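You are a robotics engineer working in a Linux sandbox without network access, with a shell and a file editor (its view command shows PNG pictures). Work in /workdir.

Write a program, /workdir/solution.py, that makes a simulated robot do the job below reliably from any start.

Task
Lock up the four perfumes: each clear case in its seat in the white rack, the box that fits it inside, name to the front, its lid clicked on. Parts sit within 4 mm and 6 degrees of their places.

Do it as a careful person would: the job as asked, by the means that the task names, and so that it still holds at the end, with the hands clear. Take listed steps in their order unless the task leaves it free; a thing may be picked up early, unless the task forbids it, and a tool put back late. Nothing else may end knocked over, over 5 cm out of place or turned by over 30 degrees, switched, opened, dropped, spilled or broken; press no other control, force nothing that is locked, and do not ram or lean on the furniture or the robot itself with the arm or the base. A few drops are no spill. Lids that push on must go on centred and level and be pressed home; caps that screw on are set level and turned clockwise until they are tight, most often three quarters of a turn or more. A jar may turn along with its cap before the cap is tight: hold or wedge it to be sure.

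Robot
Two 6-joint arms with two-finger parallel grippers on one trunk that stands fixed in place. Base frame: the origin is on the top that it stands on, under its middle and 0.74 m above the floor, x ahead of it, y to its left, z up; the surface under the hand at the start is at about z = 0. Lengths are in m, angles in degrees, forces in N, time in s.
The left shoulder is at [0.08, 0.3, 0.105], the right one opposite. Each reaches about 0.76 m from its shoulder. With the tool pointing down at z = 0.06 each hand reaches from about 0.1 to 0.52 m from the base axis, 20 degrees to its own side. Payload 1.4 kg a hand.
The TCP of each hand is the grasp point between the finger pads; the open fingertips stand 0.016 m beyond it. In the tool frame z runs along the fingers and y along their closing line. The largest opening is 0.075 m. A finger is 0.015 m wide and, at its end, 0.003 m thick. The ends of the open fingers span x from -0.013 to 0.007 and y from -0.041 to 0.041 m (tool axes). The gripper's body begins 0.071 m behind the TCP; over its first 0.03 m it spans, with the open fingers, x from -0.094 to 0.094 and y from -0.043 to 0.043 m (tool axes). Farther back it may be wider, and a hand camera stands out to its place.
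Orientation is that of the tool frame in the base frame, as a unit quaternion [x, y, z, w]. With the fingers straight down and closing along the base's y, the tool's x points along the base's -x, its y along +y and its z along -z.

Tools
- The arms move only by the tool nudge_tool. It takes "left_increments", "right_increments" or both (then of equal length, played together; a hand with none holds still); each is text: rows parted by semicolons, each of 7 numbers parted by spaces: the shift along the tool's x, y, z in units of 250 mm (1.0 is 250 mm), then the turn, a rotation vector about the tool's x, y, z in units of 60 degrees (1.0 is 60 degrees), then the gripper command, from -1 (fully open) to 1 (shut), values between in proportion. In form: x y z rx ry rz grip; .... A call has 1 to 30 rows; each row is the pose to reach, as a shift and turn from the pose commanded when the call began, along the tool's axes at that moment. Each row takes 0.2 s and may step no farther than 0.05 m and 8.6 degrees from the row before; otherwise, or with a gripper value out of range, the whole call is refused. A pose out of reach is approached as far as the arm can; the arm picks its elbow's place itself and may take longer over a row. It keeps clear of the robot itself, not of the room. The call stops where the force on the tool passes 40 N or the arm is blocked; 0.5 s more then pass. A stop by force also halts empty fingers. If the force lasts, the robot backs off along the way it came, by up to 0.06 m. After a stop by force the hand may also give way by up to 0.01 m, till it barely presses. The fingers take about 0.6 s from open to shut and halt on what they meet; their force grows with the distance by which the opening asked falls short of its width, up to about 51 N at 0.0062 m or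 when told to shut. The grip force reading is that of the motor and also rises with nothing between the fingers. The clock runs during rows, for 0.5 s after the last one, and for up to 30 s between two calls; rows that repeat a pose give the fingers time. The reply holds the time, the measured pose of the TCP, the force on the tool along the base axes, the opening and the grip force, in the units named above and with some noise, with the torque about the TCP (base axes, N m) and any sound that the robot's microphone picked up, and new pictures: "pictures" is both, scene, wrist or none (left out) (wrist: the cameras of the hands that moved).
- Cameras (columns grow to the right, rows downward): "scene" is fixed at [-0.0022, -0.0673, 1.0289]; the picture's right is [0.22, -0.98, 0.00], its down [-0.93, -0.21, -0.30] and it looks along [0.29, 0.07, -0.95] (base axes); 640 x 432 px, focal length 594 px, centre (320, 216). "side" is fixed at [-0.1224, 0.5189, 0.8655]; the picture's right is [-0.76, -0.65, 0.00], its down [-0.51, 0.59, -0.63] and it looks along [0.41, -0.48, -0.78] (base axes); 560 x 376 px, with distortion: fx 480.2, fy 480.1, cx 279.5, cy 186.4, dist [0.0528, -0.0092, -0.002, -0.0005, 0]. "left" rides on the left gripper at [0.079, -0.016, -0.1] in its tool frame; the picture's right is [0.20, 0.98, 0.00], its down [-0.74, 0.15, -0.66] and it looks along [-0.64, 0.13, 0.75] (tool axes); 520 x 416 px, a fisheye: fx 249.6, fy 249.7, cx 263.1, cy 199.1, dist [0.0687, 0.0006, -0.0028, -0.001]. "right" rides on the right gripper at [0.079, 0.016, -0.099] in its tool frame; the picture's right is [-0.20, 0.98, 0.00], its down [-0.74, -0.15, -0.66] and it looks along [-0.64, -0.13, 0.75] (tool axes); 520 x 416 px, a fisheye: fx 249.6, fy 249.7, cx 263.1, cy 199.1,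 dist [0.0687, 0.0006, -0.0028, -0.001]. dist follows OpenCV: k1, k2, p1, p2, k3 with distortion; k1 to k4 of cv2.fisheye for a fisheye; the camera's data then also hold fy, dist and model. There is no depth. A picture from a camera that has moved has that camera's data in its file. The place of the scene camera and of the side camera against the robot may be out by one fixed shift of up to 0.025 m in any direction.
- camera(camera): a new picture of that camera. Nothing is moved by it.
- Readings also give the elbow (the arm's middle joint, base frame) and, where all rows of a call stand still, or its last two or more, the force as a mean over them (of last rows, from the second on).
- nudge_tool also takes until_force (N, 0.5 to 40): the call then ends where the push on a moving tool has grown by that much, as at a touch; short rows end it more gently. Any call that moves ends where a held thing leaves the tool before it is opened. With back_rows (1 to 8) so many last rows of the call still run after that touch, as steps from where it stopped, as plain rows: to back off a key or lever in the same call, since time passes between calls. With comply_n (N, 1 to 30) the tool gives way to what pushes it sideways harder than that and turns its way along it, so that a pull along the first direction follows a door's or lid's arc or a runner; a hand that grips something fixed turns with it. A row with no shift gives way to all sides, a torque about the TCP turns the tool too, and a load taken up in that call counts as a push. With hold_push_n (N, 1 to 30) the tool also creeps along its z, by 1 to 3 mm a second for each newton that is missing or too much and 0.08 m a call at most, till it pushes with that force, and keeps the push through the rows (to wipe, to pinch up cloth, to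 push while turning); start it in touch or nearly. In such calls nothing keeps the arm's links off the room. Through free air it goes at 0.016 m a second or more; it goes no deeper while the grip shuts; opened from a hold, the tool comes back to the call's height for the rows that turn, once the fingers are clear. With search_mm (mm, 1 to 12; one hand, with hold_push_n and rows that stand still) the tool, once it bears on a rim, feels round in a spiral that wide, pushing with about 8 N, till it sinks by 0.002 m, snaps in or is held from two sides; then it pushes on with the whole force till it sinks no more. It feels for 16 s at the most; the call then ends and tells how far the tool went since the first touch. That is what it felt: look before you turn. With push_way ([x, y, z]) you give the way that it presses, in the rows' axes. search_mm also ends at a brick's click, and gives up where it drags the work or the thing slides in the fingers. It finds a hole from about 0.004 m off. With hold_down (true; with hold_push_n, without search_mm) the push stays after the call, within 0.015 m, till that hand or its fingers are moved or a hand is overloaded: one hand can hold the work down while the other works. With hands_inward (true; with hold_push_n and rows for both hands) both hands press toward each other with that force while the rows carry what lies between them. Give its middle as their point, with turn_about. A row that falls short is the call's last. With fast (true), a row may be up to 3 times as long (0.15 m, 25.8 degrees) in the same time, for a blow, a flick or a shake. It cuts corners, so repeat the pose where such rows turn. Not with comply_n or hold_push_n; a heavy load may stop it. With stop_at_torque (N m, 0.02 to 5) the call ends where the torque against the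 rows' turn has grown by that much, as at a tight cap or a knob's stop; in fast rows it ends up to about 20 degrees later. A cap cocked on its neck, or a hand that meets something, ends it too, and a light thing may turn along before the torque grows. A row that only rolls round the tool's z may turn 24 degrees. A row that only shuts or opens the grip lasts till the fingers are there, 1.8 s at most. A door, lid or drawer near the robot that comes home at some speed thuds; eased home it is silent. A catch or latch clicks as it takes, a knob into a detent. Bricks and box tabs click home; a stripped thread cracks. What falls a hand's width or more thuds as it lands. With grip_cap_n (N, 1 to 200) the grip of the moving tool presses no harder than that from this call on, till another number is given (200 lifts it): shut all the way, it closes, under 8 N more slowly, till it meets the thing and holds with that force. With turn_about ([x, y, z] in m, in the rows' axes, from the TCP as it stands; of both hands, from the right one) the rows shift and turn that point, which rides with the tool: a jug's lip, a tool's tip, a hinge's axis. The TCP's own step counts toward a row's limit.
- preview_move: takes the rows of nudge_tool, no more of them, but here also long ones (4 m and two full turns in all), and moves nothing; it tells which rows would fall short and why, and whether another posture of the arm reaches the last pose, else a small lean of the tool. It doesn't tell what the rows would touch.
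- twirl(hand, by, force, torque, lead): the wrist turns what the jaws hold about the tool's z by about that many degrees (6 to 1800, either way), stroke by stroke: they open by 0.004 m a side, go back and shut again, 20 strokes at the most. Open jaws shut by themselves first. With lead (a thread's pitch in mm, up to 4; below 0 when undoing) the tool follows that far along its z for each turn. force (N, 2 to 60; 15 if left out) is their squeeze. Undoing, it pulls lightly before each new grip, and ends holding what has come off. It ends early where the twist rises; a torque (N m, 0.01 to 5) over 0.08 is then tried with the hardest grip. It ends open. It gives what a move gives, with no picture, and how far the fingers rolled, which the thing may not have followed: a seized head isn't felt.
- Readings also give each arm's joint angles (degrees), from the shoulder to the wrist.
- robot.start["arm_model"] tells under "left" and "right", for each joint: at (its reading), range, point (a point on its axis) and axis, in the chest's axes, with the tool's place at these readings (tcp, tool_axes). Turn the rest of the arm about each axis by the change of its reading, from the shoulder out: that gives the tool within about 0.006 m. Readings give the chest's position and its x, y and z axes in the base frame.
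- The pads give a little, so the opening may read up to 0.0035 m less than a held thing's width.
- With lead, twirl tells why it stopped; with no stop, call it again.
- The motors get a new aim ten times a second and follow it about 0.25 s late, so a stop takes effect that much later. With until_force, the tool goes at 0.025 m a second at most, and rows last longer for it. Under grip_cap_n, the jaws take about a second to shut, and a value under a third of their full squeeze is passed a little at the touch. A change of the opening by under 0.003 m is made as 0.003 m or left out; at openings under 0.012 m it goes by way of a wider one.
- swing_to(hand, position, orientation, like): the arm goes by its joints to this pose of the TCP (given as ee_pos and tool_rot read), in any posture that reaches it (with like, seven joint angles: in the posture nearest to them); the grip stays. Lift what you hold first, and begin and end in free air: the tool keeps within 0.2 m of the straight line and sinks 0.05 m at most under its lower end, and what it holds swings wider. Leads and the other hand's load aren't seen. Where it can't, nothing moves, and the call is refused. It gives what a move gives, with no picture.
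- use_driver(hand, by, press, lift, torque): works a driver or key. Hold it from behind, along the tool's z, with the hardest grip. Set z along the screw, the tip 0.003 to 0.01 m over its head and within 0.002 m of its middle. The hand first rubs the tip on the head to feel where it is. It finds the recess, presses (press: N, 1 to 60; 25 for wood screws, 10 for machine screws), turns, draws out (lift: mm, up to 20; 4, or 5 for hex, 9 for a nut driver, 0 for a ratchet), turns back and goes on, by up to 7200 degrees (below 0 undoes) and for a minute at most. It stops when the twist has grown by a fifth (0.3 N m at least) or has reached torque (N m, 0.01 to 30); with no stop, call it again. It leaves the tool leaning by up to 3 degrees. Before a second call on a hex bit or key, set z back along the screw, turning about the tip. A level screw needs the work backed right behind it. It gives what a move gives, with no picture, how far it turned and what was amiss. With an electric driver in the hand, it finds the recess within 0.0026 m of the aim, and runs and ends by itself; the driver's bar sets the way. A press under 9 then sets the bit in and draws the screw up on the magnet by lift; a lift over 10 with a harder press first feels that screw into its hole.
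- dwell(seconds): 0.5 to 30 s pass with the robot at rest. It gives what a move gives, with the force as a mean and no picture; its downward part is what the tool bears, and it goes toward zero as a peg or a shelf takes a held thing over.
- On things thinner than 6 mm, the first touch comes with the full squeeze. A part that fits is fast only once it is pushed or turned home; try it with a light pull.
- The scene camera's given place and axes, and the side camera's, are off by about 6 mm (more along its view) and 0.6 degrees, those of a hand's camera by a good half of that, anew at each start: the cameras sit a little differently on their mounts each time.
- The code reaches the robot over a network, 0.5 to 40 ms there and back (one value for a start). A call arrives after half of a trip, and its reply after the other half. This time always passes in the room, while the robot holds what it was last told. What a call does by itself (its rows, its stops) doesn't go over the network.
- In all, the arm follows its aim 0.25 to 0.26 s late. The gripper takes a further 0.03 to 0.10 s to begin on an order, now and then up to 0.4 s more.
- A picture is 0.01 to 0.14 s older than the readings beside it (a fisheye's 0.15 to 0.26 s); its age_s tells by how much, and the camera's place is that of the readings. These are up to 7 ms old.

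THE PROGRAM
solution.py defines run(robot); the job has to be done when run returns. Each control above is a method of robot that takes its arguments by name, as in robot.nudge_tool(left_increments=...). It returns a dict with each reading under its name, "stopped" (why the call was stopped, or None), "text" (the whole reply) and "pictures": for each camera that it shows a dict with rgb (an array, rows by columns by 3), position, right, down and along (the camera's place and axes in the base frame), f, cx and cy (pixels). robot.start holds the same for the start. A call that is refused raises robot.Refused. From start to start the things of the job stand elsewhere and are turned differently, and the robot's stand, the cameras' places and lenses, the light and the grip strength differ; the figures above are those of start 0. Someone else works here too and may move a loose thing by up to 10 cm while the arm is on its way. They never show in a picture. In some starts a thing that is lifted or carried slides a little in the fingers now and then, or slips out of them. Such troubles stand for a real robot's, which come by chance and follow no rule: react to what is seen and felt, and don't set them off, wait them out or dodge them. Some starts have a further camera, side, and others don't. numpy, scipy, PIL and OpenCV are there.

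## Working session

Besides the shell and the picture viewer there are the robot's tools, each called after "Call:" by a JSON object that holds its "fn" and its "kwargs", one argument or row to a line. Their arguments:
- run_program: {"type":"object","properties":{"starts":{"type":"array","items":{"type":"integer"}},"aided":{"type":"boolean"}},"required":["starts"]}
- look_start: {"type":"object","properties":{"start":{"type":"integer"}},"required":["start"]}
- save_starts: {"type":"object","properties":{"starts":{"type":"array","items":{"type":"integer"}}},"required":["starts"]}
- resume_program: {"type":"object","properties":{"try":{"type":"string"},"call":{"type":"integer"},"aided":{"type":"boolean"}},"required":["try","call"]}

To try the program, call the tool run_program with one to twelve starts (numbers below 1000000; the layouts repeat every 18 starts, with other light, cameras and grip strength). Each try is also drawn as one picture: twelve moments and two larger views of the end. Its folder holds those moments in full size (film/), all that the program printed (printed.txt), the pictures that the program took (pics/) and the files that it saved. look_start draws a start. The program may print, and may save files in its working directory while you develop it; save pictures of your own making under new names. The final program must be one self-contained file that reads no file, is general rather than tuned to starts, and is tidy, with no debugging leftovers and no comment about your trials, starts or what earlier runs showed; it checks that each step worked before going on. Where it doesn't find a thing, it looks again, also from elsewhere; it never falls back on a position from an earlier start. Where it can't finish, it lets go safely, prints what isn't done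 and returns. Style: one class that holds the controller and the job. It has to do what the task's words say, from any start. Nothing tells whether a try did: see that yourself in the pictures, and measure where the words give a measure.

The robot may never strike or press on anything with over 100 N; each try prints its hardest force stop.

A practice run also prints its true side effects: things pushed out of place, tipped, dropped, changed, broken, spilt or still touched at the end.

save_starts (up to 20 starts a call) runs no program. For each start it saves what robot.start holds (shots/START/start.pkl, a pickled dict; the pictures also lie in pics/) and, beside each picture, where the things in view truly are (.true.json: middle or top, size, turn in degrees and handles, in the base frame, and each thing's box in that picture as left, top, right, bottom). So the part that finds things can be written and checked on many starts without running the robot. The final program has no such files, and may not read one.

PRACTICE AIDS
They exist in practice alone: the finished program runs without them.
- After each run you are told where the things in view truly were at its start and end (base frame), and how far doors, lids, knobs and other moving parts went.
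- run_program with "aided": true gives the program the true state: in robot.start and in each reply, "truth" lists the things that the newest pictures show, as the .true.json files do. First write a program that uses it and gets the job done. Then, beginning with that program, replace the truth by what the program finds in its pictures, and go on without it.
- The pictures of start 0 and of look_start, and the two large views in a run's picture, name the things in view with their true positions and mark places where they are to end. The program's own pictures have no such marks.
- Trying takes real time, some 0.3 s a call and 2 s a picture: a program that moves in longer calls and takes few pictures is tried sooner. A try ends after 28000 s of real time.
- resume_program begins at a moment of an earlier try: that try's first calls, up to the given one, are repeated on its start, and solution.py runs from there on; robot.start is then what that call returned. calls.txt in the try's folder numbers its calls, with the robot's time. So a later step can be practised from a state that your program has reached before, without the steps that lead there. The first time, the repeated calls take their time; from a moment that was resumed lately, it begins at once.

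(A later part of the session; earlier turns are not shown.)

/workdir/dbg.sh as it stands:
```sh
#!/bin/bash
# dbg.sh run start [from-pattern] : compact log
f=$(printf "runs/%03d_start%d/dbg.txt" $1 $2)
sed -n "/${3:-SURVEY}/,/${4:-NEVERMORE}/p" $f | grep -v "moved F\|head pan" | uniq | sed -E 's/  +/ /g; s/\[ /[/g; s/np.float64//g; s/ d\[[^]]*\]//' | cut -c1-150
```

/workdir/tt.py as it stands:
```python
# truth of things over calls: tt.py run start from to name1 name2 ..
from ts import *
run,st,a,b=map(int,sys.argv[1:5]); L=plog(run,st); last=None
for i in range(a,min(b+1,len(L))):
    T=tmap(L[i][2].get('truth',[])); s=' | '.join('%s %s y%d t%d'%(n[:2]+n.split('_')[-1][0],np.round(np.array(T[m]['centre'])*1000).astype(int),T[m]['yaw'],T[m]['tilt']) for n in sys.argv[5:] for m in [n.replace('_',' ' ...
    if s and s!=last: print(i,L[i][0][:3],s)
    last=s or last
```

Call:
{"fn": "run_program", "kwargs": {
  "starts": [203,1000,1001,1002,1003,1004,1005,1006,1007,1008,1009,1010],
  "aided": true
}}

```text
start 203: the program ran to its end; ended at 884 s after 382 calls; force stops 0; side effects: none; picture: runs/023_start203/film.png
truly, at the start (base frame, m): perfume rack middle [0.375, 0.032, 0.011], turned -87.0 degrees; tall security case middle [0.265, 0.336, 0.054], turned -90.0 degrees; perfume box middle [0.424, -0.184, 0.059], turned -93.0 degrees; slim security case middle [0.5, 0.324, 0.046], turned -101.0 degrees; perfume box middle [0.245, -0.203, 0.051], turned -94.0 degrees; broad security case middle [0.308, 0.438, 0.038], turned -99.0 degrees; perfume box middle [0.337, -0.225, 0.043], turned -44.0 degrees; squat security case middle [0.363, 0.278, 0.03], turned -98.0 degrees; perfume box middle [0.577, -0.221, 0.035], turned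 21.0 degrees; tall case lid middle [0.268, 0.008, 0.015], turned -89.0 degrees; slim case lid middle [0.228, 0.081, 0.015], turned 12.0 degrees; broad case lid middle [0.23, -0.078, 0.015], turned -115.0 degrees; squat case lid middle [0.201, 0.206, 0.015], turned -89.0 degrees; buff tester bottle middle [0.43, 0.54, 0.037], turned -99.0 degrees; bottle pump middle [0.33, 0.553, 0.052], turned -90.0 degrees; perfume rack leaflet middle [0.61, 0.061, 0.133], turned -93.0 degrees
truly, at the end (base frame, m): perfume rack middle [0.375, 0.032, 0.011], turned -88.0 degrees; tall security case middle [0.368, 0.174, 0.062], turned -88.0 degrees; perfume box middle [0.366, 0.173, 0.071], turned -88.0 degrees; slim security case middle [0.372, 0.097, 0.054], turned -88.0 degrees; perfume box middle [0.371, 0.095, 0.063], turned -88.0 degrees; broad security case middle [0.375, 0.009, 0.046], turned 92.0 degrees; perfume box middle [0.374, 0.007, 0.055], turned -87.0 degrees; squat security case middle [0.379, -0.092, 0.038], turned -87.0 degrees; perfume box middle [0.378, -0.094, 0.047], turned -87.0 degrees; tall case lid middle [0.368, 0.174, 0.124], turned -89.0 degrees; slim case lid middle [0.372, 0.097, 0.108], turned -89.0 degrees; broad case lid middle [0.375, 0.009, 0.092], turned -88.0 degrees; squat case lid middle [0.379, -0.092, 0.076], turned -87.0 degrees; bottle pump middle [0.33, 0.553, 0.052], turned -90.0 degrees; pump holder middle [0.33, 0.585, 0.028], turned -90.0 degrees; bottle pump middle [0.33, 0.617, 0.052], turned -90.0 degrees
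T 49 squat case it sticks
calls 382 pics 94 sim 884 real 1312 cpu 55

start 1000: the program ran to its end; ended at 3498 s after 1536 calls; force stops 0; side effects: none; picture: runs/023_start1000/film.png
truly, at the start (base frame, m): perfume rack middle [0.371, 0.032, 0.011], turned -94.0 degrees; tall security case middle [0.161, 0.403, 0.054], turned -89.0 degrees; perfume box middle [0.4, -0.195, 0.059], turned -99.0 degrees; slim security case middle [0.385, 0.271, 0.046], turned -77.0 degrees; perfume box middle [0.189, -0.229, 0.051], turned -11.0 degrees; broad security case middle [0.301, 0.312, 0.038], turned -89.0 degrees; perfume box middle [0.315, -0.217, 0.043], turned -72.0 degrees; squat security case middle [0.2, 0.317, 0.03], turned -80.0 degrees; perfume box middle [0.491, -0.299, 0.035], turned 128.0 degrees; tall case lid middle [0.241, -0.071, 0.015], turned -74.0 degrees; slim case lid middle [0.229, 0.196, 0.015], turned -128.0 degrees; broad case lid middle [0.124, -0.048, 0.015], turned -73.0 degrees; squat case lid middle [0.123, 0.095, 0.015], turned 138.0 degrees; perfume rack leaflet middle [0.571, 0.12, 0.133], turned -87.0 degrees; buff tester bottle middle [0.38, 0.54, 0.037], turned -99.0 degrees; bottle pump middle [0.28, 0.553, 0.052], turned -90.0 degrees
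truly, at the end (base frame, m): perfume rack middle [0.371, 0.032, 0.011], turned -94.0 degrees; tall security case middle [0.379, 0.175, 0.062], turned -94.0 degrees; perfume box middle [0.378, 0.175, 0.071], turned -94.0 degrees; slim security case middle [0.376, 0.101, 0.06], turned -94.0 degrees; perfume box middle [0.376, 0.094, 0.065], turned -94.0 degrees; broad security case middle [0.37, 0.008, 0.046], turned 86.0 degrees; perfume box middle [0.368, 0.007, 0.055], turned -94.0 degrees; squat security case middle [0.364, -0.093, 0.038], turned 87.0 degrees; perfume box middle [0.363, -0.093, 0.047], turned -93.0 degrees; tall case lid middle [0.379, 0.175, 0.124], turned -94.0 degrees; slim case lid middle [0.326, 0.379, 0.015], turned 15.0 degrees; broad case lid middle [0.487, -0.284, 0.015], turned -175.0 degrees; squat case lid middle [0.364, -0.093, 0.076], turned 87.0 degrees; bottle pump middle [0.28, 0.553, 0.052], turned -90.0 degrees; buff tester bottle middle [0.38, 0.54, 0.037], turned -99.0 degrees; pump holder middle [0.28, 0.585, 0.028], turned -90.0 degrees
T 136 tall box it slipped out of the fingers (on purpose)
T 159 tall box the squat box has been moved
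T 203 slim box it slipped out of the fingers (on purpose)
T 258 broad box it slipped out of the fingers (on purpose)
T 348 tall lid it slipped out of the fingers (on purpose)
T 490 slim lid it does not go in
T 506 slim case it is not where it should be
T 546 slim case the slim case is not to be found
T 587 broad lid the slim case is not to be found
T 628 broad lid the slim case is not to be found
T 733 broad lid it does not go in
T 866 broad lid it does not go in
T 887 squat lid it slipped out of the fingers (on purpose)
T 1022 broad lid it does not go in
T 1129 broad lid it does not go in
T 1166 broad lid the broad case is not to be found
T 1305 broad lid it does not go in
T 1412 broad lid it does not go in
T 1524 broad lid it does not go in
Not done: the slim case is not in its place.
Not done: the slim lid is not in its place.
Not done: the broad lid is not in its place.
calls 1536 pics 475 sim 3498 real 5918 cpu 333

start 1001: the program ran to its end; ended at 1243 s after 507 calls; force stops 0; side effects: none; picture: runs/023_start1001/film.png
truly, at the start (base frame, m): perfume rack middle [0.372, 0.007, 0.011], turned -90.0 degrees; tall security case middle [0.293, 0.35, 0.054], turned -72.0 degrees; perfume box middle [0.421, -0.219, 0.059], turned -14.0 degrees; slim security case middle [0.442, 0.242, 0.046], turned -76.0 degrees; perfume box middle [0.34, -0.373, 0.051], turned -56.0 degrees; broad security case middle [0.473, 0.345, 0.038], turned -148.0 degrees; perfume box middle [0.319, -0.227, 0.043], turned -82.0 degrees; squat security case middle [0.344, 0.253, 0.03], turned -94.0 degrees; perfume box middle [0.473, -0.379, 0.035], turned -91.0 degrees; tall case lid middle [0.222, -0.039, 0.015], turned -102.0 degrees; slim case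 lid middle [0.266, 0.064, 0.015], turned -114.0 degrees; broad case lid middle [0.216, -0.147, 0.015], turned -71.0 degrees; squat case lid middle [0.255, 0.173, 0.015], turned 107.0 degrees; buff tester bottle middle [0.43, 0.49, 0.037], turned -99.0 degrees; bottle pump middle [0.33, 0.503, 0.052], turned -90.0 degrees; swab pot middle [0.495, 0.53, 0.039], turned 90.0 degrees
truly, at the end (base frame, m): perfume rack middle [0.372, 0.007, 0.011], turned -90.0 degrees; tall security case middle [0.373, 0.15, 0.062], turned -90.0 degrees; perfume box middle [0.371, 0.151, 0.071], turned -90.0 degrees; slim security case middle [0.372, 0.072, 0.054], turned -90.0 degrees; perfume box middle [0.371, 0.073, 0.063], turned -91.0 degrees; broad security case middle [0.372, -0.016, 0.046], turned 90.0 degrees; perfume box middle [0.252, -0.211, 0.017], turned -55.0 degrees; squat security case middle [0.37, -0.117, 0.038], turned -90.0 degrees; perfume box middle [0.369, -0.117, 0.047], turned -90.0 degrees; tall case lid middle [0.373, 0.15, 0.124], turned -91.0 degrees; slim case lid middle [0.372, 0.072, 0.108], turned -90.0 degrees; broad case lid middle [0.216, -0.147, 0.015], turned -71.0 degrees; squat case lid middle [0.37, -0.117, 0.076], turned 90.0 degrees; bottle pump middle [0.33, 0.503, 0.052], turned -90.0 degrees; bottle pump middle [0.33, 0.567, 0.052], turned -90.0 degrees; pump holder middle [0.33, 0.535, 0.028], turned -90.0 degrees
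T 131 tall box it slipped out of the fingers (on purpose)
T 244 broad box it slipped out of the fingers (on purpose)
T 254 broad box it is out of reach
T 254 broad box it is out of reach
T 297 tall lid it slipped out of the fingers (on purpose)
T 351 slim lid it is not where it should be
T 374 slim lid it slipped out of the fingers (on purpose)
T 395 squat lid it slipped out of the fingers (on purpose)
T 453 broad box it is out of reach
T 453 broad box it is out of reach
T 453 broad box it is out of reach
T 453 broad box it is out of reach
T 506 broad box it is out of reach
T 506 broad box it is out of reach
T 506 broad box it is out of reach
T 506 broad box it is out of reach
Not done: the broad box is not in its place.
Not done: the broad lid is not in its place.
calls 507 pics 124 sim 1243 real 1806 cpu 103

start 1002: the program ran to its end; ended at 1573 s after 636 calls; force stops 0; side effects: none; picture: runs/023_start1002/film.png
truly, at the start (base frame, m): perfume rack middle [0.326, -0.051, 0.011], turned -84.0 degrees; tall security case middle [0.246, 0.331, 0.054], turned -110.0 degrees; perfume box middle [0.388, -0.27, 0.059], turned -101.0 degrees; slim security case middle [0.383, 0.195, 0.046], turned 150.0 degrees; perfume box middle [0.162, -0.39, 0.051], turned -76.0 degrees; broad security case middle [0.425, 0.344, 0.038], turned -106.0 degrees; perfume box middle [0.312, -0.316, 0.043], turned -84.0 degrees; squat security case middle [0.197, 0.217, 0.03], turned -76.0 degrees; perfume box middle [0.381, -0.383, 0.035], turned 109.0 degrees; tall case lid middle [0.19, -0.107, 0.015], turned -59.0 degrees; slim case lid middle [0.206, -0.012, 0.015], turned -103.0 degrees; broad case lid middle [0.193, -0.266, 0.015], turned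 -166.0 degrees; squat case lid middle [0.193, 0.105, 0.015], turned -85.0 degrees; buff tester bottle middle [0.38, 0.44, 0.037], turned -99.0 degrees; bottle pump middle [0.28, 0.453, 0.052], turned -90.0 degrees; swab pot middle [0.445, 0.48, 0.039], turned 90.0 degrees
truly, at the end (base frame, m): perfume rack middle [0.326, -0.051, 0.011], turned -84.0 degrees; tall security case middle [0.312, 0.091, 0.062], turned -86.0 degrees; perfume box middle [0.311, 0.09, 0.071], turned -87.0 degrees; slim security case middle [0.319, 0.013, 0.054], turned 95.0 degrees; perfume box middle [0.319, 0.012, 0.063], turned -85.0 degrees; broad security case middle [0.327, -0.075, 0.046], turned 96.0 degrees; perfume box middle [0.326, -0.075, 0.055], turned -84.0 degrees; squat security case middle [0.337, -0.174, 0.038], turned -85.0 degrees; perfume box middle [0.335, -0.176, 0.047], turned -85.0 degrees; tall case lid middle [0.312, 0.091, 0.124], turned -87.0 degrees; slim case lid middle [0.319, 0.013, 0.108], turned -85.0 degrees; broad case lid middle [0.327, -0.075, 0.092], turned 96.0 degrees; squat case lid middle [0.337, -0.174, 0.076], turned -85.0 degrees; bottle pump middle [0.28, 0.453, 0.052], turned -90.0 degrees; bottle pump middle [0.28, 0.517, 0.052], turned -90.0 degrees; pump holder middle [0.28, 0.485, 0.028], turned -90.0 degrees
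T 41 squat case it slipped out of the fingers (on purpose)
T 84 squat case it is not where it should be
T 128 slim case it slipped out of the fingers (on purpose)
T 189 tall case it slipped out of the fingers (on purpose)
T 269 tall box it slipped out of the fingers (on purpose)
T 512 squat box it slipped out of the fingers (on purpose)
T 560 squat lid it slipped out of the fingers (on purpose)
T 601 squat lid it is not where it should be
calls 636 pics 154 sim 1573 real 2250 cpu 125

start 1003: the program ran to its end; ended at 1578 s after 631 calls; force stops 0; side effects: none; picture: runs/023_start1003/film.png
truly, at the start (base frame, m): perfume rack middle [0.378, -0.048, 0.011], turned -92.0 degrees; tall security case middle [0.346, 0.288, 0.054], turned -102.0 degrees; perfume box middle [0.44, -0.286, 0.059], turned -121.0 degrees; slim security case middle [0.478, 0.215, 0.046], turned -129.0 degrees; perfume box middle [0.228, -0.359, 0.051], turned -107.0 degrees; broad security case middle [0.458, 0.333, 0.038], turned -73.0 degrees; perfume box middle [0.366, -0.319, 0.043], turned -80.0 degrees; squat security case middle [0.359, 0.191, 0.03], turned -95.0 degrees; perfume box middle [0.536, -0.34, 0.035], turned -97.0 degrees; tall case lid middle [0.285, -0.075, 0.015], turned -84.0 degrees; slim case lid middle [0.274, 0.058, 0.015], turned -95.0 degrees; broad case lid middle [0.265, -0.209, 0.015], turned -98.0 degrees; squat case lid middle [0.194, 0.066, 0.015], turned 90.0 degrees; buff tester bottle middle [0.43, 0.44, 0.037], turned -99.0 degrees; bottle pump middle [0.33, 0.453, 0.052], turned -90.0 degrees; pump holder middle [0.33, 0.485, 0.028], turned -90.0 degrees
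truly, at the end (base frame, m): perfume rack middle [0.378, -0.048, 0.011], turned -92.0 degrees; tall security case middle [0.384, 0.095, 0.062], turned -92.0 degrees; perfume box middle [0.383, 0.096, 0.071], turned -92.0 degrees; slim security case middle [0.382, 0.016, 0.054], turned 87.0 degrees; perfume box middle [0.38, 0.016, 0.063], turned -93.0 degrees; broad security case middle [0.377, -0.071, 0.046], turned 88.0 degrees; perfume box middle [0.375, -0.07, 0.055], turned -92.0 degrees; squat security case middle [0.373, -0.172, 0.038], turned 88.0 degrees; perfume box middle [0.372, -0.171, 0.047], turned -92.0 degrees; tall case lid middle [0.384, 0.095, 0.124], turned -92.0 degrees; slim case lid middle [0.382, 0.016, 0.108], turned -93.0 degrees; broad case lid middle [0.377, -0.071, 0.092], turned -91.0 degrees; squat case lid middle [0.373, -0.172, 0.076], turned 89.0 degrees; bottle pump middle [0.33, 0.453, 0.052], turned -90.0 degrees; bottle pump middle [0.33, 0.517, 0.052], turned -90.0 degrees; pump holder middle [0.33, 0.485, 0.028], turned -90.0 degrees
T 96 broad case it is not where it should be
T 163 tall box it slipped out of the fingers (on purpose)
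T 182 tall box it slipped out of the fingers
T 240 squat box it slipped out of the fingers (on purpose)
T 439 broad box it slipped out of the fingers (on purpose)
T 589 tall lid it slipped out of the fingers (on purpose)
calls 631 pics 164 sim 1578 real 2110 cpu 133

start 1004: the program ran to its end; ended at 1268 s after 527 calls; force stops 0; side effects: none; picture: runs/023_start1004/film.png
truly, at the start (base frame, m): perfume rack middle [0.379, -0.002, 0.011], turned -81.0 degrees; tall security case middle [0.212, 0.29, 0.054], turned -49.0 degrees; perfume box middle [0.379, -0.243, 0.059], turned -100.0 degrees; slim security case middle [0.387, 0.253, 0.046], turned -117.0 degrees; perfume box middle [0.255, -0.328, 0.051], turned 131.0 degrees; broad security case middle [0.358, 0.354, 0.038], turned -30.0 degrees; perfume box middle [0.261, -0.239, 0.043], turned -88.0 degrees; squat security case middle [0.307, 0.247, 0.03], turned -102.0 degrees; perfume box middle [0.463, -0.307, 0.035], turned -126.0 degrees; tall case lid middle [0.213, -0.093, 0.015], turned -95.0 degrees; slim case lid middle [0.262, 0.026, 0.015], turned -71.0 degrees; broad case lid middle [0.127, -0.07, 0.015], turned -71.0 degrees; squat case lid middle [0.185, 0.179, 0.015], turned -65.0 degrees; buff tester bottle middle [0.38, 0.49, 0.037], turned -99.0 degrees; bottle pump middle [0.28, 0.503, 0.052], turned -90.0 degrees; swab pot middle [0.445, 0.53, 0.039], turned 90.0 degrees
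truly, at the end (base frame, m): perfume rack middle [0.379, -0.002, 0.011], turned -81.0 degrees; tall security case middle [0.356, 0.14, 0.062], turned -81.0 degrees; perfume box middle [0.354, 0.141, 0.071], turned -81.0 degrees; slim security case middle [0.369, 0.064, 0.054], turned 99.0 degrees; perfume box middle [0.369, 0.065, 0.063], turned -81.0 degrees; broad security case middle [0.382, -0.025, 0.046], turned -80.0 degrees; perfume box middle [0.383, -0.025, 0.055], turned -80.0 degrees; squat security case middle [0.397, -0.126, 0.038], turned 99.0 degrees; perfume box middle [0.396, -0.127, 0.047], turned -81.0 degrees; tall case lid middle [0.356, 0.14, 0.124], turned -81.0 degrees; slim case lid middle [0.369, 0.064, 0.108], turned -81.0 degrees; broad case lid middle [0.382, -0.025, 0.092], turned -79.0 degrees; squat case lid middle [0.397, -0.126, 0.076], turned -81.0 degrees; bottle pump middle [0.28, 0.503, 0.052], turned -90.0 degrees; pump holder middle [0.28, 0.535, 0.028], turned -90.0 degrees; buff tester bottle middle [0.38, 0.49, 0.037], turned -99.0 degrees
T 243 broad box it slipped out of the fingers (on purpose)
T 362 slim lid it slipped out of the fingers (on purpose)
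T 430 broad lid it slipped out of the fingers (on purpose)
T 493 squat lid it slipped out of the fingers (on purpose)
calls 527 pics 123 sim 1268 real 1817 cpu 88

start 1005: the program ran to its end; ended at 1761 s after 690 calls; force stops 0; side effects: none; picture: runs/023_start1005/film.png
truly, at the start (base frame, m): perfume rack middle [0.401, 0.054, 0.011], turned -100.0 degrees; tall security case middle [0.348, 0.396, 0.054], turned -82.0 degrees; perfume box middle [0.435, -0.234, 0.059], turned -114.0 degrees; slim security case middle [0.436, 0.286, 0.046], turned -150.0 degrees; perfume box middle [0.259, -0.326, 0.051], turned 137.0 degrees; broad security case middle [0.449, 0.382, 0.038], turned 117.0 degrees; perfume box middle [0.3, -0.184, 0.043], turned -91.0 degrees; squat security case middle [0.335, 0.3, 0.03], turned -95.0 degrees; perfume box middle [0.556, -0.315, 0.035], turned 15.0 degrees; tall case lid middle [0.286, 0.013, 0.015], turned 178.0 degrees; slim case lid middle [0.273, 0.108, 0.015], turned -88.0 degrees; broad case lid middle [0.202, -0.054, 0.015], turned -71.0 degrees; squat case lid middle [0.216, 0.204, 0.015], turned -103.0 degrees; buff tester bottle middle [0.43, 0.54, 0.037], turned -99.0 degrees; bottle pump middle [0.33, 0.553, 0.052], turned -90.0 degrees; swab pot middle [0.495, 0.58, 0.039], turned 90.0 degrees
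truly, at the end (base frame, m): perfume rack middle [0.401, 0.054, 0.011], turned -100.0 degrees; tall security case middle [0.424, 0.195, 0.062], turned -100.0 degrees; perfume box middle [0.422, 0.194, 0.071], turned -100.0 degrees; slim security case middle [0.412, 0.118, 0.054], turned 78.0 degrees; perfume box middle [0.411, 0.118, 0.063], turned -101.0 degrees; broad security case middle [0.396, 0.03, 0.046], turned 80.0 degrees; perfume box middle [0.396, 0.029, 0.055], turned -100.0 degrees; squat security case middle [0.379, -0.069, 0.038], turned 80.0 degrees; perfume box middle [0.379, -0.068, 0.047], turned -100.0 degrees; tall case lid middle [0.424, 0.195, 0.124], turned -100.0 degrees; slim case lid middle [0.412, 0.118, 0.108], turned 78.0 degrees; broad case lid middle [0.396, 0.03, 0.092], turned -100.0 degrees; squat case lid middle [0.379, -0.069, 0.076], turned -100.0 degrees; bottle pump middle [0.33, 0.553, 0.052], turned -90.0 degrees; pump holder middle [0.33, 0.585, 0.028], turned -90.0 degrees; bottle pump middle [0.33, 0.617, 0.052], turned -90.0 degrees
T 42 squat case it slipped out of the fingers (on purpose)
T 111 broad case it slipped out of the fingers (on purpose)
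T 146 broad case it is not where it should be
T 188 slim case the slim lid has been moved
T 251 tall box it slipped out of the fingers (on purpose)
T 392 tall lid it slipped out of the fingers
T 454 slim lid it slipped out of the fingers (on purpose)
T 528 broad case it is not where it should be
calls 690 pics 172 sim 1761 real 2358 cpu 168

start 1006: the program ran to its end; ended at 1485 s after 605 calls; force stops 0; side effects: none; picture: runs/023_start1006/film.png
truly, at the start (base frame, m): perfume rack middle [0.411, -0.091, 0.011], turned -90.0 degrees; tall security case middle [0.344, 0.251, 0.054], turned -115.0 degrees; perfume box middle [0.475, -0.335, 0.059], turned 83.0 degrees; slim security case middle [0.449, 0.15, 0.046], turned -110.0 degrees; perfume box middle [0.209, -0.421, 0.051], turned -114.0 degrees; broad security case middle [0.418, 0.262, 0.038], turned -94.0 degrees; perfume box middle [0.334, -0.329, 0.043], turned -67.0 degrees; squat security case middle [0.352, 0.149, 0.03], turned -92.0 degrees; perfume box middle [0.554, -0.357, 0.035], turned -114.0 degrees; tall case lid middle [0.256, -0.145, 0.015], turned -148.0 degrees; slim case lid middle [0.295, -0.038, 0.015], turned -90.0 degrees; broad case lid middle [0.264, -0.286, 0.015], turned -92.0 degrees; squat case lid middle [0.185, -0.042, 0.015], turned -78.0 degrees; buff tester bottle middle [0.43, 0.39, 0.037], turned -99.0 degrees; bottle pump middle [0.33, 0.403, 0.052], turned -90.0 degrees; pump holder middle [0.33, 0.435, 0.028], turned -90.0 degrees
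truly, at the end (base frame, m): perfume rack middle [0.411, -0.091, 0.011], turned -90.0 degrees; tall security case middle [0.411, 0.051, 0.062], turned -91.0 degrees; perfume box middle [0.409, 0.052, 0.071], turned -91.0 degrees; slim security case middle [0.411, -0.025, 0.054], turned -90.0 degrees; perfume box middle [0.41, -0.027, 0.063], turned -90.0 degrees; broad security case middle [0.411, -0.115, 0.046], turned 89.0 degrees; perfume box middle [0.411, -0.117, 0.055], turned -91.0 degrees; squat security case middle [0.411, -0.216, 0.038], turned -90.0 degrees; perfume box middle [0.41, -0.217, 0.047], turned -90.0 degrees; tall case lid middle [0.411, 0.051, 0.124], turned -92.0 degrees; slim case lid middle [0.411, -0.025, 0.108], turned 90.0 degrees; broad case lid middle [0.411, -0.115, 0.092], turned -91.0 degrees; squat case lid middle [0.34, -0.121, 0.015], turned -90.0 degrees; bottle pump middle [0.33, 0.403, 0.052], turned -90.0 degrees; bottle pump middle [0.33, 0.467, 0.052], turned -90.0 degrees; pump holder middle [0.33, 0.435, 0.028], turned -90.0 degrees
T 192 slim box it slipped out of the fingers (on purpose)
T 250 broad box it slipped out of the fingers (on purpose)
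T 309 squat box it slipped out of the fingers (on purpose)
T 346 squat box the fingers do not pass
T 351 squat box it is not where it should be
T 398 slim lid it is not where it should be
T 419 slim lid it slipped out of the fingers (on purpose)
T 534 squat lid it slipped out of the fingers (on purpose)
T 545 squat lid it is out of reach
T 545 squat lid it is out of reach
T 604 squat lid it is out of reach
T 604 squat lid it is out of reach
T 604 squat lid it is out of reach
T 604 squat lid it is out of reach
T 604 squat lid it is out of reach
T 604 squat lid it is out of reach
T 604 squat lid it is out of reach
T 604 squat lid it is out of reach
Not done: the squat lid is not in its place.
calls 605 pics 155 sim 1485 real 2002 cpu 152

start 1007: the program ran to its end; ended at 1471 s after 601 calls; force stops 1, the hardest at 40 N; side effects: none; picture: runs/023_start1007/film.png
truly, at the start (base frame, m): perfume rack middle [0.419, -0.048, 0.011], turned -94.0 degrees; tall security case middle [0.262, 0.27, 0.054], turned -77.0 degrees; perfume box middle [0.415, -0.286, 0.059], turned 157.0 degrees; slim security case middle [0.454, 0.189, 0.046], turned 129.0 degrees; perfume box middle [0.252, -0.287, 0.051], turned 160.0 degrees; broad security case middle [0.573, 0.275, 0.038], turned -73.0 degrees; perfume box middle [0.322, -0.278, 0.043], turned -81.0 degrees; squat security case middle [0.333, 0.208, 0.03], turned -89.0 degrees; perfume box middle [0.443, -0.383, 0.035], turned -72.0 degrees; tall case lid middle [0.282, -0.15, 0.015], turned -166.0 degrees; slim case lid middle [0.263, -0.038, 0.015], turned -72.0 degrees; broad case lid middle [0.183, -0.16, 0.015], turned -94.0 degrees; squat case lid middle [0.211, 0.109, 0.015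], turned -63.0 degrees; buff tester bottle middle [0.43, 0.44, 0.037], turned -99.0 degrees; bottle pump middle [0.33, 0.453, 0.052], turned -90.0 degrees; pump holder middle [0.33, 0.485, 0.028], turned -90.0 degrees
truly, at the end (base frame, m): perfume rack middle [0.419, -0.048, 0.011], turned -94.0 degrees; tall security case middle [0.43, 0.094, 0.062], turned -95.0 degrees; perfume box middle [0.428, 0.096, 0.071], turned -96.0 degrees; slim security case middle [0.423, 0.017, 0.054], turned 85.0 degrees; perfume box middle [0.422, 0.017, 0.063], turned -95.0 degrees; broad security case middle [0.417, -0.072, 0.046], turned -95.0 degrees; perfume box middle [0.416, -0.073, 0.055], turned -94.0 degrees; squat security case middle [0.409, -0.173, 0.038], turned -94.0 degrees; perfume box middle [0.408, -0.173, 0.047], turned -94.0 degrees; tall case lid middle [0.43, 0.094, 0.124], turned 85.0 degrees; slim case lid middle [0.423, 0.017, 0.108], turned -96.0 degrees; broad case lid middle [0.417, -0.072, 0.092], turned 85.0 degrees; squat case lid middle [0.409, -0.173, 0.076], turned -94.0 degrees; bottle pump middle [0.33, 0.453, 0.052], turned -90.0 degrees; bottle pump middle [0.33, 0.517, 0.052], turned -90.0 degrees; pump holder middle [0.33, 0.485, 0.028], turned -90.0 degrees
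T 81 broad case it slipped out of the fingers
T 323 tall lid it slipped out of the fingers (on purpose)
T 359 tall lid stopped in row 1 (right hand): the force on the to
T 412 broad lid it slipped out of the fingers (on purpose)
T 426 broad lid it is not where it should be
T 450 squat lid it slipped out of the fingers (on purpose)
calls 601 pics 145 sim 1471 real 2184 cpu 145

start 1008: the program ran to its end; ended at 2189 s after 1028 calls; force stops 0; side effects: none; picture: runs/023_start1008/film.png
truly, at the start (base frame, m): perfume rack middle [0.378, 0.047, 0.011], turned -101.0 degrees; tall security case middle [0.288, 0.419, 0.054], turned 110.0 degrees; perfume box middle [0.446, -0.171, 0.059], turned -89.0 degrees; slim security case middle [0.433, 0.321, 0.046], turned -64.0 degrees; perfume box middle [0.235, -0.284, 0.051], turned -92.0 degrees; broad security case middle [0.387, 0.428, 0.038], turned 127.0 degrees; perfume box middle [0.299, -0.204, 0.043], turned -117.0 degrees; squat security case middle [0.301, 0.297, 0.03], turned -81.0 degrees; perfume box middle [0.485, -0.266, 0.035], turned -111.0 degrees; tall case lid middle [0.257, -0.033, 0.015], turned -81.0 degrees; slim case lid middle [0.206, 0.164, 0.015], turned -86.0 degrees; broad case lid middle [0.125, -0.11, 0.015], turned -76.0 degrees; squat case lid middle [0.103, 0.087, 0.015], turned -78.0 degrees; buff tester bottle middle [0.38, 0.54, 0.037], turned -99.0 degrees; bottle pump middle [0.28, 0.553, 0.052], turned -90.0 degrees; perfume rack leaflet middle [0.579, 0.06, 0.133], turned -90.0 degrees
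truly, at the end (base frame, m): perfume rack middle [0.378, 0.047, 0.011], turned -101.0 degrees; tall security case middle [0.404, 0.188, 0.062], turned 80.0 degrees; perfume box middle [0.403, 0.189, 0.071], turned -100.0 degrees; slim security case middle [0.39, 0.111, 0.054], turned -101.0 degrees; perfume box middle [0.388, 0.112, 0.063], turned -101.0 degrees; broad security case middle [0.374, 0.023, 0.046], turned 81.0 degrees; perfume box middle [0.375, 0.023, 0.055], turned -99.0 degrees; squat security case middle [0.355, -0.075, 0.038], turned 79.0 degrees; perfume box middle [0.354, -0.076, 0.047], turned -101.0 degrees; tall case lid middle [0.404, 0.188, 0.124], turned -100.0 degrees; slim case lid middle [0.39, 0.111, 0.108], turned -100.0 degrees; broad case lid middle [0.374, 0.023, 0.092], turned -99.0 degrees; squat case lid middle [0.355, -0.075, 0.076], turned 79.0 degrees; bottle pump middle [0.28, 0.553, 0.052], turned -90.0 degrees; buff tester bottle middle [0.38, 0.54, 0.037], turned -99.0 degrees; pump holder middle [0.28, 0.585, 0.028], turned -90.0 degrees
T 42 squat case it slipped out of the fingers (on purpose)
T 97 broad case it slipped out of the fingers (on purpose)
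T 241 slim box it slipped out of the fingers (on purpose)
T 326 squat box it slipped out of the fingers (on purpose)
T 616 squat lid it does not go in
T 708 squat lid it is not where it should be
T 824 squat lid it does not go in
T 905 squat lid it is not where it should be
T 921 squat lid it is not where it should be
T 964 squat lid it is not where it should be
calls 1028 pics 310 sim 2189 real 3533 cpu 145

start 1009: the program ran to its end; ended at 1473 s after 589 calls; force stops 0; side effects: none; picture: runs/023_start1009/film.png
truly, at the start (base frame, m): perfume rack middle [0.422, -0.052, 0.011], turned -89.0 degrees; tall security case middle [0.24, 0.304, 0.054], turned -62.0 degrees; perfume box middle [0.415, -0.301, 0.059], turned -104.0 degrees; slim security case middle [0.424, 0.177, 0.046], turned 25.0 degrees; perfume box middle [0.373, -0.405, 0.051], turned -174.0 degrees; broad security case middle [0.339, 0.285, 0.038], turned -172.0 degrees; perfume box middle [0.349, -0.294, 0.043], turned -109.0 degrees; squat security case middle [0.344, 0.203, 0.03], turned -90.0 degrees; perfume box middle [0.489, -0.411, 0.035], turned -125.0 degrees; tall case lid middle [0.29, -0.114, 0.015], turned -116.0 degrees; slim case lid middle [0.256, 0.009, 0.015], turned -130.0 degrees; broad case lid middle [0.166, -0.142, 0.015], turned 43.0 degrees; squat case lid middle [0.145, 0.069, 0.015], turned 66.0 degrees; buff tester bottle middle [0.43, 0.44, 0.037], turned -99.0 degrees; bottle pump middle [0.33, 0.453, 0.052], turned -90.0 degrees; pump holder middle [0.33, 0.485, 0.028], turned -90.0 degrees
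truly, at the end (base frame, m): perfume rack middle [0.422, -0.052, 0.011], turned -89.0 degrees; tall security case middle [0.419, 0.091, 0.062], turned -89.0 degrees; perfume box middle [0.418, 0.093, 0.071], turned -88.0 degrees; slim security case middle [0.42, 0.014, 0.054], turned -88.0 degrees; perfume box middle [0.418, 0.015, 0.063], turned -88.0 degrees; broad security case middle [0.422, -0.076, 0.046], turned -88.0 degrees; perfume box middle [0.42, -0.077, 0.055], turned -88.0 degrees; squat security case middle [0.425, -0.177, 0.038], turned 92.0 degrees; perfume box middle [0.424, -0.178, 0.047], turned -88.0 degrees; tall case lid middle [0.419, 0.091, 0.124], turned 91.0 degrees; slim case lid middle [0.42, 0.014, 0.108], turned -88.0 degrees; broad case lid middle [0.422, -0.076, 0.092], turned -87.0 degrees; squat case lid middle [0.425, -0.177, 0.076], turned 92.0 degrees; bottle pump middle [0.33, 0.453, 0.052], turned -90.0 degrees; bottle pump middle [0.33, 0.517, 0.052], turned -90.0 degrees; pump holder middle [0.33, 0.485, 0.028], turned -90.0 degrees
T 179 slim box it slipped out of the fingers (on purpose)
T 193 slim box the slim lid has been moved
T 260 broad box it slipped out of the fingers (on purpose)
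T 307 squat box it slipped out of the fingers (on purpose)
T 417 tall lid it slipped out of the fingers (on purpose)
T 486 slim lid it slipped out of the fingers (on purpose)
calls 589 pics 148 sim 1473 real 1967 cpu 115

start 1010: the program ran to its end; ended at 1136 s after 473 calls; force stops 0; side effects: none; picture: runs/023_start1010/film.png
truly, at the start (base frame, m): perfume rack middle [0.412, -0.052, 0.011], turned -89.0 degrees; tall security case middle [0.339, 0.332, 0.054], turned -86.0 degrees; perfume box middle [0.489, -0.3, 0.059], turned 157.0 degrees; slim security case middle [0.429, 0.212, 0.046], turned 107.0 degrees; perfume box middle [0.283, -0.367, 0.051], turned -62.0 degrees; broad security case middle [0.478, 0.301, 0.038], turned -98.0 degrees; perfume box middle [0.361, -0.295, 0.043], turned 75.0 degrees; squat security case middle [0.354, 0.2, 0.03], turned -95.0 degrees; perfume box middle [0.363, -0.434, 0.035], turned -124.0 degrees; tall case lid middle [0.229, -0.102, 0.015], turned -95.0 degrees; slim case lid middle [0.271, 0.066, 0.015], turned -123.0 degrees; broad case lid middle [0.303, -0.197, 0.015], turned -122.0 degrees; squat case lid middle [0.246, 0.177, 0.015], turned 62.0 degrees; buff tester bottle middle [0.43, 0.44, 0.037], turned -99.0 degrees; bottle pump middle [0.33, 0.453, 0.052], turned -90.0 degrees; pump holder middle [0.33, 0.485, 0.028], turned -90.0 degrees
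truly, at the end (base frame, m): perfume rack middle [0.412, -0.052, 0.011], turned -89.0 degrees; tall security case middle [0.41, 0.09, 0.062], turned -90.0 degrees; perfume box middle [0.409, 0.09, 0.071], turned -89.0 degrees; slim security case middle [0.411, 0.012, 0.054], turned 91.0 degrees; perfume box middle [0.412, 0.013, 0.063], turned -89.0 degrees; broad security case middle [0.412, -0.076, 0.046], turned 91.0 degrees; perfume box middle [0.414, -0.078, 0.055], turned -89.0 degrees; squat security case middle [0.414, -0.177, 0.038], turned -89.0 degrees; perfume box middle [0.413, -0.177, 0.047], turned -89.0 degrees; tall case lid middle [0.41, 0.09, 0.124], turned 89.0 degrees; slim case lid middle [0.411, 0.012, 0.108], turned -88.0 degrees; broad case lid middle [0.412, -0.076, 0.092], turned -88.0 degrees; squat case lid middle [0.414, -0.177, 0.076], turned 91.0 degrees; bottle pump middle [0.33, 0.453, 0.052], turned -90.0 degrees; bottle pump middle [0.33, 0.517, 0.052], turned -90.0 degrees; pump holder middle [0.33, 0.485, 0.028], turned -90.0 degrees
T 237 tall lid it slipped out of the fingers (on purpose)
T 280 slim lid it is not where it should be
T 303 slim lid it slipped out of the fingers (on purpose)
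T 324 broad lid it slipped out of the fingers (on purpose)
T 371 squat lid it slipped out of the fingers (on purpose)
calls 473 pics 117 sim 1136 real 1613 cpu 95
```

```bash
cd /workdir; for s in 1000 1001 1002 1003 1004 1005 1006 1007 1008 1009 1010; do grep -h "DROP\|FOUND" runs/023_start$s/dbg.txt | sed -E 's/  +/ /g; s/\[ /[/g; s/^\[([0-9]+) [0-9]+s\]/\1/; s/ done False//' | awk -v s=$s '{printf "%s%s", ($2=="DROP" ? "\n" s " " : " |"), $0}' | sed -E 's/DROP //; s/ foot//; s/FOUND //g; s/\.[0-9]([] ])/\1/g'; done | cut -c1-230
```

```text
1000 133 tall box [300 -158 132] u0.39 |147 tall box [304. -163 60] up1 TRUE [0.294, -0.166, 0.059] 0 |169 squat box [502 -297 35. ] up1 TRUE [0.491, -0.299, 0.035] 0
1000 200 slim box [266 -6. 46] u0.82 |215 slim box [274. -7 51] up1 TRUE [0.267, -0.006, 0.051] 0
1000 255 broad box [353 -11 127] u0.90 |269 broad box [289 -6 17] up-0 TRUE [0.282, -0.005, 0.017] 90
1000 345 tall lid [262 -1 136] u0.39 |358 tall lid [256 -12 14] up1 TRUE [0.251, -0.012, 0.015] 0
1000 884 squat lid [231 35 86] u0.40 |898 squat lid [234 33 14] up1 TRUE [0.228, 0.036, 0.015] 0 |1181 broad case [374 5. 45] up1 done True TRUE [0.37, 0.008, 0.046] 0
1001 128 tall box [347 -212 164] u0.40 |143 tall box [448. -240 16] up0 TRUE [0.446, -0.24, 0.017] 90
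1001 241 broad box [325 -181 99. ] u0.36 |254 broad box [253 -213 16. ] up-0 TRUE [0.252, -0.211, 0.017] 90
1001 294 tall lid [363 150 151] u0.99 |320 tall lid [360 151 130] up0 TRUE [0.363, 0.154, 0.131] 28 |361 slim lid [187 21. 14] up1 TRUE [0.188, 0.024, 0.015] 0
1001 371 slim lid [250 38 107] u0.44 |384 slim lid [250 38 14] up1 TRUE [0.252, 0.041, 0.015] 0
1001 392 squat lid [240 83 142] u0.41 |406 squat lid [305 101 25. ] up0 TRUE [0.306, 0.105, 0.025] 90
1002 38 squat case [325 54. 123] u0.52 |51 squat case [439 121 20] up0 TRUE [0.436, 0.122, 0.022] 90 |94 squat case [278 266 28] up1 TRUE [0.275, 0.267, 0.03] 0
1002 125 slim case [349 113 60] u0.50 |138 slim case [434. 144 20] up-0 TRUE [0.43, 0.144, 0.022] 90
1002 186 tall case [288 283 111] u0.39 |199 tall case [396 279 21] up-0 TRUE [0.394, 0.279, 0.022] 90
1002 266 tall box [397 55 56] u0.88 |281 tall box [375 37 61] up0 TRUE [0.372, 0.038, 0.061] 26
1002 509 squat box [342 -323 88] u0.27 |523 squat box [342 -320. 34] up1 TRUE [0.335, -0.318, 0.035] 0
1002 557 squat lid [328 -186 153] u0.86 |574 squat lid [262 -193 24] up-0 TRUE [0.257, -0.192, 0.025] 90 |38 tall case [355. 301 54. ] up1 TRUE [0.346, 0.288, 0.054] 0 |47 broad case [464 347 38. ] up1 TRUE [0.458, 0.333, 0.038] 0
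1003 160 tall box [160 -117 77] u0.81 |176 tall box [158 -117 58] up1 TRUE [0.142, -0.122, 0.059] 0 |194 tall box [156 -115. 58] up1 TRUE [0.14, -0.12, 0.059] 0
1003 237 squat box [437 -228 120] u0.70 |263 squat box [446 -303 36] up-0 TRUE [0.425, -0.316, 0.036] 90
1003 436 broad box [305 -105 162. ] u0.78 |461 broad box [329 -161 30] up-0 TRUE [0.312, -0.17, 0.03] 90
1003 586 tall lid [281 -3 115] u0.34 |600 tall lid [323 14. 12] up1 TRUE [0.313, 0.007, 0.015] 0
1004 240 broad box [361 -105 113] u0.67 |253 broad box [302 -109 16] up-0 TRUE [0.303, -0.114, 0.017] 90
1004 359 slim lid [281 56 129] u0.41 |374 slim lid [268 31 14] up-1 TRUE [0.271, 0.028, 0.015] 180
1004 427 broad lid [282 -21 128. ] u0.62 |441 broad lid [289 -28. 14. ] up1 TRUE [0.291, -0.032, 0.015] 0
1004 490 squat lid [391. -120 117] u0.97 |503 squat lid [389 -121 81] up0 TRUE [0.391, -0.127, 0.082] 21
1005 39 squat case [377 -59 81] u0.95 |53 squat case [477 -80. 19] up-0 TRUE [0.467, -0.072, 0.022] 90
1005 108 broad case [341 113 167. ] u0.73 |120 broad case [284 47 37] up0 TRUE [0.276, 0.054, 0.039] 54 |131 squat lid [242 208 14] up1 TRUE [0.23, 0.21, 0.015] 0 |154 broad case [285 52 36] up0 TRUE [0.276, 0.058, 0.037] 59 |174 
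1005 248 tall box [235 -60 114] u0.62 |261 tall box [305 -46 29] up0 TRUE [0.297, -0.039, 0.029] 79 |412 tall lid [287 -5 15] up1 TRUE [0.279, 0.001, 0.015] 0
1005 451 slim lid [384 50 256] u0.75 |464 slim lid [492 -31 14] up-1 TRUE [0.482, -0.023, 0.015] 180 |539 broad case [299 56 19] up-0 TRUE [0.29, 0.063, 0.022] 90
1006 189 slim box [316 -183 160] u0.55 |203 slim box [360. -175 51] up0 TRUE [0.357, -0.181, 0.052] 35
1006 247 broad box [385. -165 111] u0.76 |259 broad box [313 -204 17. ] up0 TRUE [0.311, -0.209, 0.017] 90
1006 306 squat box [408 -217 105] u0.90 |328 squat box [516 -178 39] up-0 TRUE [0.514, -0.188, 0.039] 150 |368 squat box [495 -183 35. ] up-1 TRUE [0.492, -0.19, 0.035] 180 |407 slim lid [306 -118 14] up1 TRUE [0.306, -0.123, 0.01
1006 416 slim lid [355 -79 144] u0.60 |429 slim lid [266 -110 14] up-1 TRUE [0.265, -0.113, 0.015] 180
1006 531 squat lid [306 -104 117] u0.55 |545 squat lid [340 -115 16] up-1 TRUE [0.34, -0.121, 0.015] 180 |95 broad case [518 263 38] up1 TRUE [0.509, 0.263, 0.038] 0
1007 320 tall lid [267 -92 114] u0.28 |334 tall lid [337 -158 15] up-1 TRUE [0.327, -0.16, 0.015] 180
1007 409 broad lid [389 -75 115] u0.86 |422 broad lid [330 -56 12] up-1 TRUE [0.322, -0.057, 0.015] 180 |437 broad lid [314 -142 14] up-1 TRUE [0.305, -0.142, 0.015] 180
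1007 447 squat lid [414 -173 108] u0.98 |460 squat lid [418 -172 76] up1 TRUE [0.409, -0.172, 0.077] 0
1008 39 squat case [352 -18 89] u0.86 |52 squat case [352 -18 51] up1 TRUE [0.349, -0.011, 0.052] 0
1008 94 broad case [381 19 51] u0.99 |117 broad case [396 8 51] up0 TRUE [0.391, 0.017, 0.053] 43
1008 238 slim box [270 -210 147] u0.45 |254 slim box [204 -192 17] up-0 TRUE [0.201, -0.187, 0.017] 90
1008 323 squat box [439 -209 79] u0.40 |337 squat box [438 -210 35] up1 TRUE [0.434, -0.204, 0.035] 0
1009 176 slim box [310 -91 176] u0.67 |190 slim box [334 1 17] up0 TRUE [0.329, 0.003, 0.017] 90 |204 slim lid [251 18 14] up1 TRUE [0.245, 0.02, 0.015] 0
1009 257 broad box [345 -271 88] u0.27 |270 broad box [355 -265 43] up1 TRUE [0.352, -0.263, 0.043] 0
1009 304 squat box [424. -183 96. ] u0.95 |331 squat box [427 -179. 79] up-0 TRUE [0.423, -0.176, 0.08] 44
1009 414 tall lid [393 87 166] u0.82 |428 tall lid [384 164 14] up1 TRUE [0.378, 0.166, 0.015] 0 |473 rack [427 -53 11. ] up1 TRUE [0.422, -0.052, 0.011] 0
1009 483 slim lid [318 11 111] u0.46 |496 slim lid [339 -17 13] up1 TRUE [0.335, -0.016, 0.015] 0
1010 234 tall lid [333 49 157] u0.74 |247 tall lid [343 120 24] up0 TRUE [0.358, 0.126, 0.024] 27 |290 slim lid [210 15 14] up1 TRUE [0.225, 0.02, 0.015] 0
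1010 300 slim lid [375 -11 160] u0.91 |313 slim lid [281 -35 14] up-1 TRUE [0.297, -0.03, 0.015] 180
1010 321 broad lid [397 -85 119. ] u0.99 |334 broad lid [397 -82 91] up1 TRUE [0.413, -0.076, 0.093] 0
1010 368 squat lid [362. -203 158] u0.89 |381 squat lid [311 -216 17] up-1 TRUE [0.328, -0.209, 0.015] 180
```

```bash
cd /workdir; ./dbg.sh 23 1000 'PLAN slim box' 'PLAN broad box' | head -40; python3 tt.py 23 1000 196 400 slim_case slim_box 2>&1 | head -40
```

```text
[191 470s] PLAN slim box right w48 t15 half0 at [199.5 -230.2 0. ] up1.0 stand [260. 70.] up1
[195 480s] pic 53 r rack:91/180 slc:67/80 *slb:98/122
[197 486s] grip 47.6 f23.1 centre 0.6
[199 488s] pic 54 r rack:90/82 *slb:96/80
[200 493s] DROP slim box foot [266.9 -6. 46.2] u0.82
[203 497s] TROUBLE slim box Trouble('it slipped out of the fingers (on purpose)')
[203 497s] SEARCH slim box [266.4 -5.7 46.2]
[207 504s] view 55 right [120.2 -125.9 234.9]
[210 513s] view 56 left [260.6 160.5 250.9]
[214 527s] view 57 right [340.5 -128.9 252.9]
[215 527s] pic 57 r slc:57/108! *slb:99/116
[215 527s] pic 57 l *slb:87/121
[215 527s] pic 57 r *slb:91/122
[215 527s] FOUND slim box [274. -7.3 51.2] up1.0 done False TRUE [0.267, -0.006, 0.051] 0
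[215 527s] PLAN slim box left w48 t30 half0 at [274.2 -7.4 0.2] up1.0 
[220 544s] pic 58 l rack:71/193 slc:57/105! *slb:99/118
[222 549s] grip 49.3 f22.1 centre 1.4
[224 551s] pic 59 l rack:70/157 slc:62/40! *slb:96/84
[227 562s] pic 60 l rack:77/113 slc:89/66 *slb:91/90 EST[4.4 7.8 101.7] TRUE[-4.6 -7.3 101. ] y0 t1/0
[228 562s] pic 61 r rack:61/135! slc:65/97 *slb:98/71 EST[4.4 7.7 101.4] TRUE[-4.6 -7.3 101. ] y0 t1/0
[234 580s] settle [-2.7 -5. ] -> [0.8 -0.4 0.3 -0.2 -0.2] n 5 h 10.6
[235 580s] pic 62 l rack:79/118 slc:91/57 *slb:94/88 EST[0.2 2.1 98.8] TRUE[0.1 -1. 98. ] y0 t2/0
[236 580s] pic 63 r rack:62/135! slc:74/83 *slb:86/69 EST[0.2 1.9 98.7] TRUE[0.1 -1. 98. ] y0 t2/0
[236 580s] settle [0.8 0.1] -> [0.8 0.1 0.5 -0.2 0. ] n 0 h 10.8
[242 595s] pic 64 l rack:76/218 slc:18/74! *slb:36/73! EST[0. 0. -0.] TRUE[5.9 1.3 -3. ] y0 t37/37
[243 598s] view 65 left [213.8 107.1 225.9]
[244 598s] pic 65 l rack:75/210 slc:28/83! *slb:30/73! EST[0. -0. -0.] TRUE[5.9 1.3 -3. ] y0 t37/37
[246 606s] view 66 right [352.3 -77.5 205.3]
[247 606s] pic 66 r rack:59/49! slc:46/64! *slb:64/53 EST[0.1 0. -0. ] TRUE[5.9 1.3 -3. ] y0 t37/37
[247 606s] RECHECK slim box True True
[247 606s] PLAN broad box right w60 t30 half0 at [323.9 -224.3 0. ] up1.0 
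196 nud slc [374  98  54] y-93 t0 | slb [ 189 -229   51] y-11 t0
197 nud slc [374  98  54] y-93 t0 | slb [ 190 -229   51] y-11 t0
198 nud slc [374  98  54] y-93 t0 | slb [ 185 -229   77] y-10 t2
200 nud slc [374  98  54] y-93 t0 | slb [263  -3  97] y-59 t4
201 nud slc [374  98  54] y-93 t0 | slb [267  -6  51] y-57 t0
223 nud slc [374  98  54] y-93 t0 | slb [266  -4  79] y-57 t1
225 nud slc [374  98  54] y-93 t0 | slb [367 103 164] y-93 t1
229 nud slc [374  98  54] y-93 t0 | slb [370 101 155] y-93 t0
230 nud slc [374  98  54] y-93 t0 | slb [369 101 160] y-93 t1
231 nud slc [374  98  54] y-93 t0 | slb [370 101 160] y-94 t1
232 nud slc [374  98  54] y-93 t0 | slb [372 100 161] y-93 t2
233 nud slc [374  98  54] y-93 t0 | slb [373 100 161] y-94 t2
234 nud slc [374  98  54] y-93 t0 | slb [373  98 161] y-93 t2
237 nud slc [374  98  54] y-93 t0 | slb [375  97 139] y-93 t2
239 nud slc [375  99  54] y-93 t1 | slb [374  98  72] y-92 t1
240 nud slc [375 101  56] y-94 t4 | slb [374 101  73] y-94 t4
241 nud slc [376  92  61] y-93 t37 | slb [377  86  67] y-93 t37
256 nud slc [376  93  61] y-93 t38 | slb [377  86  67] y-93 t38
305 nud slc [376  97  60] y-94 t42 | slb [377  90  66] y-94 t42
307 nud slc [376  97  60] y-94 t42 | slb [377  90  66] y-93 t42
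308 nud slc [376  97  60] y-94 t42 | slb [377  90  66] y-94 t42
```

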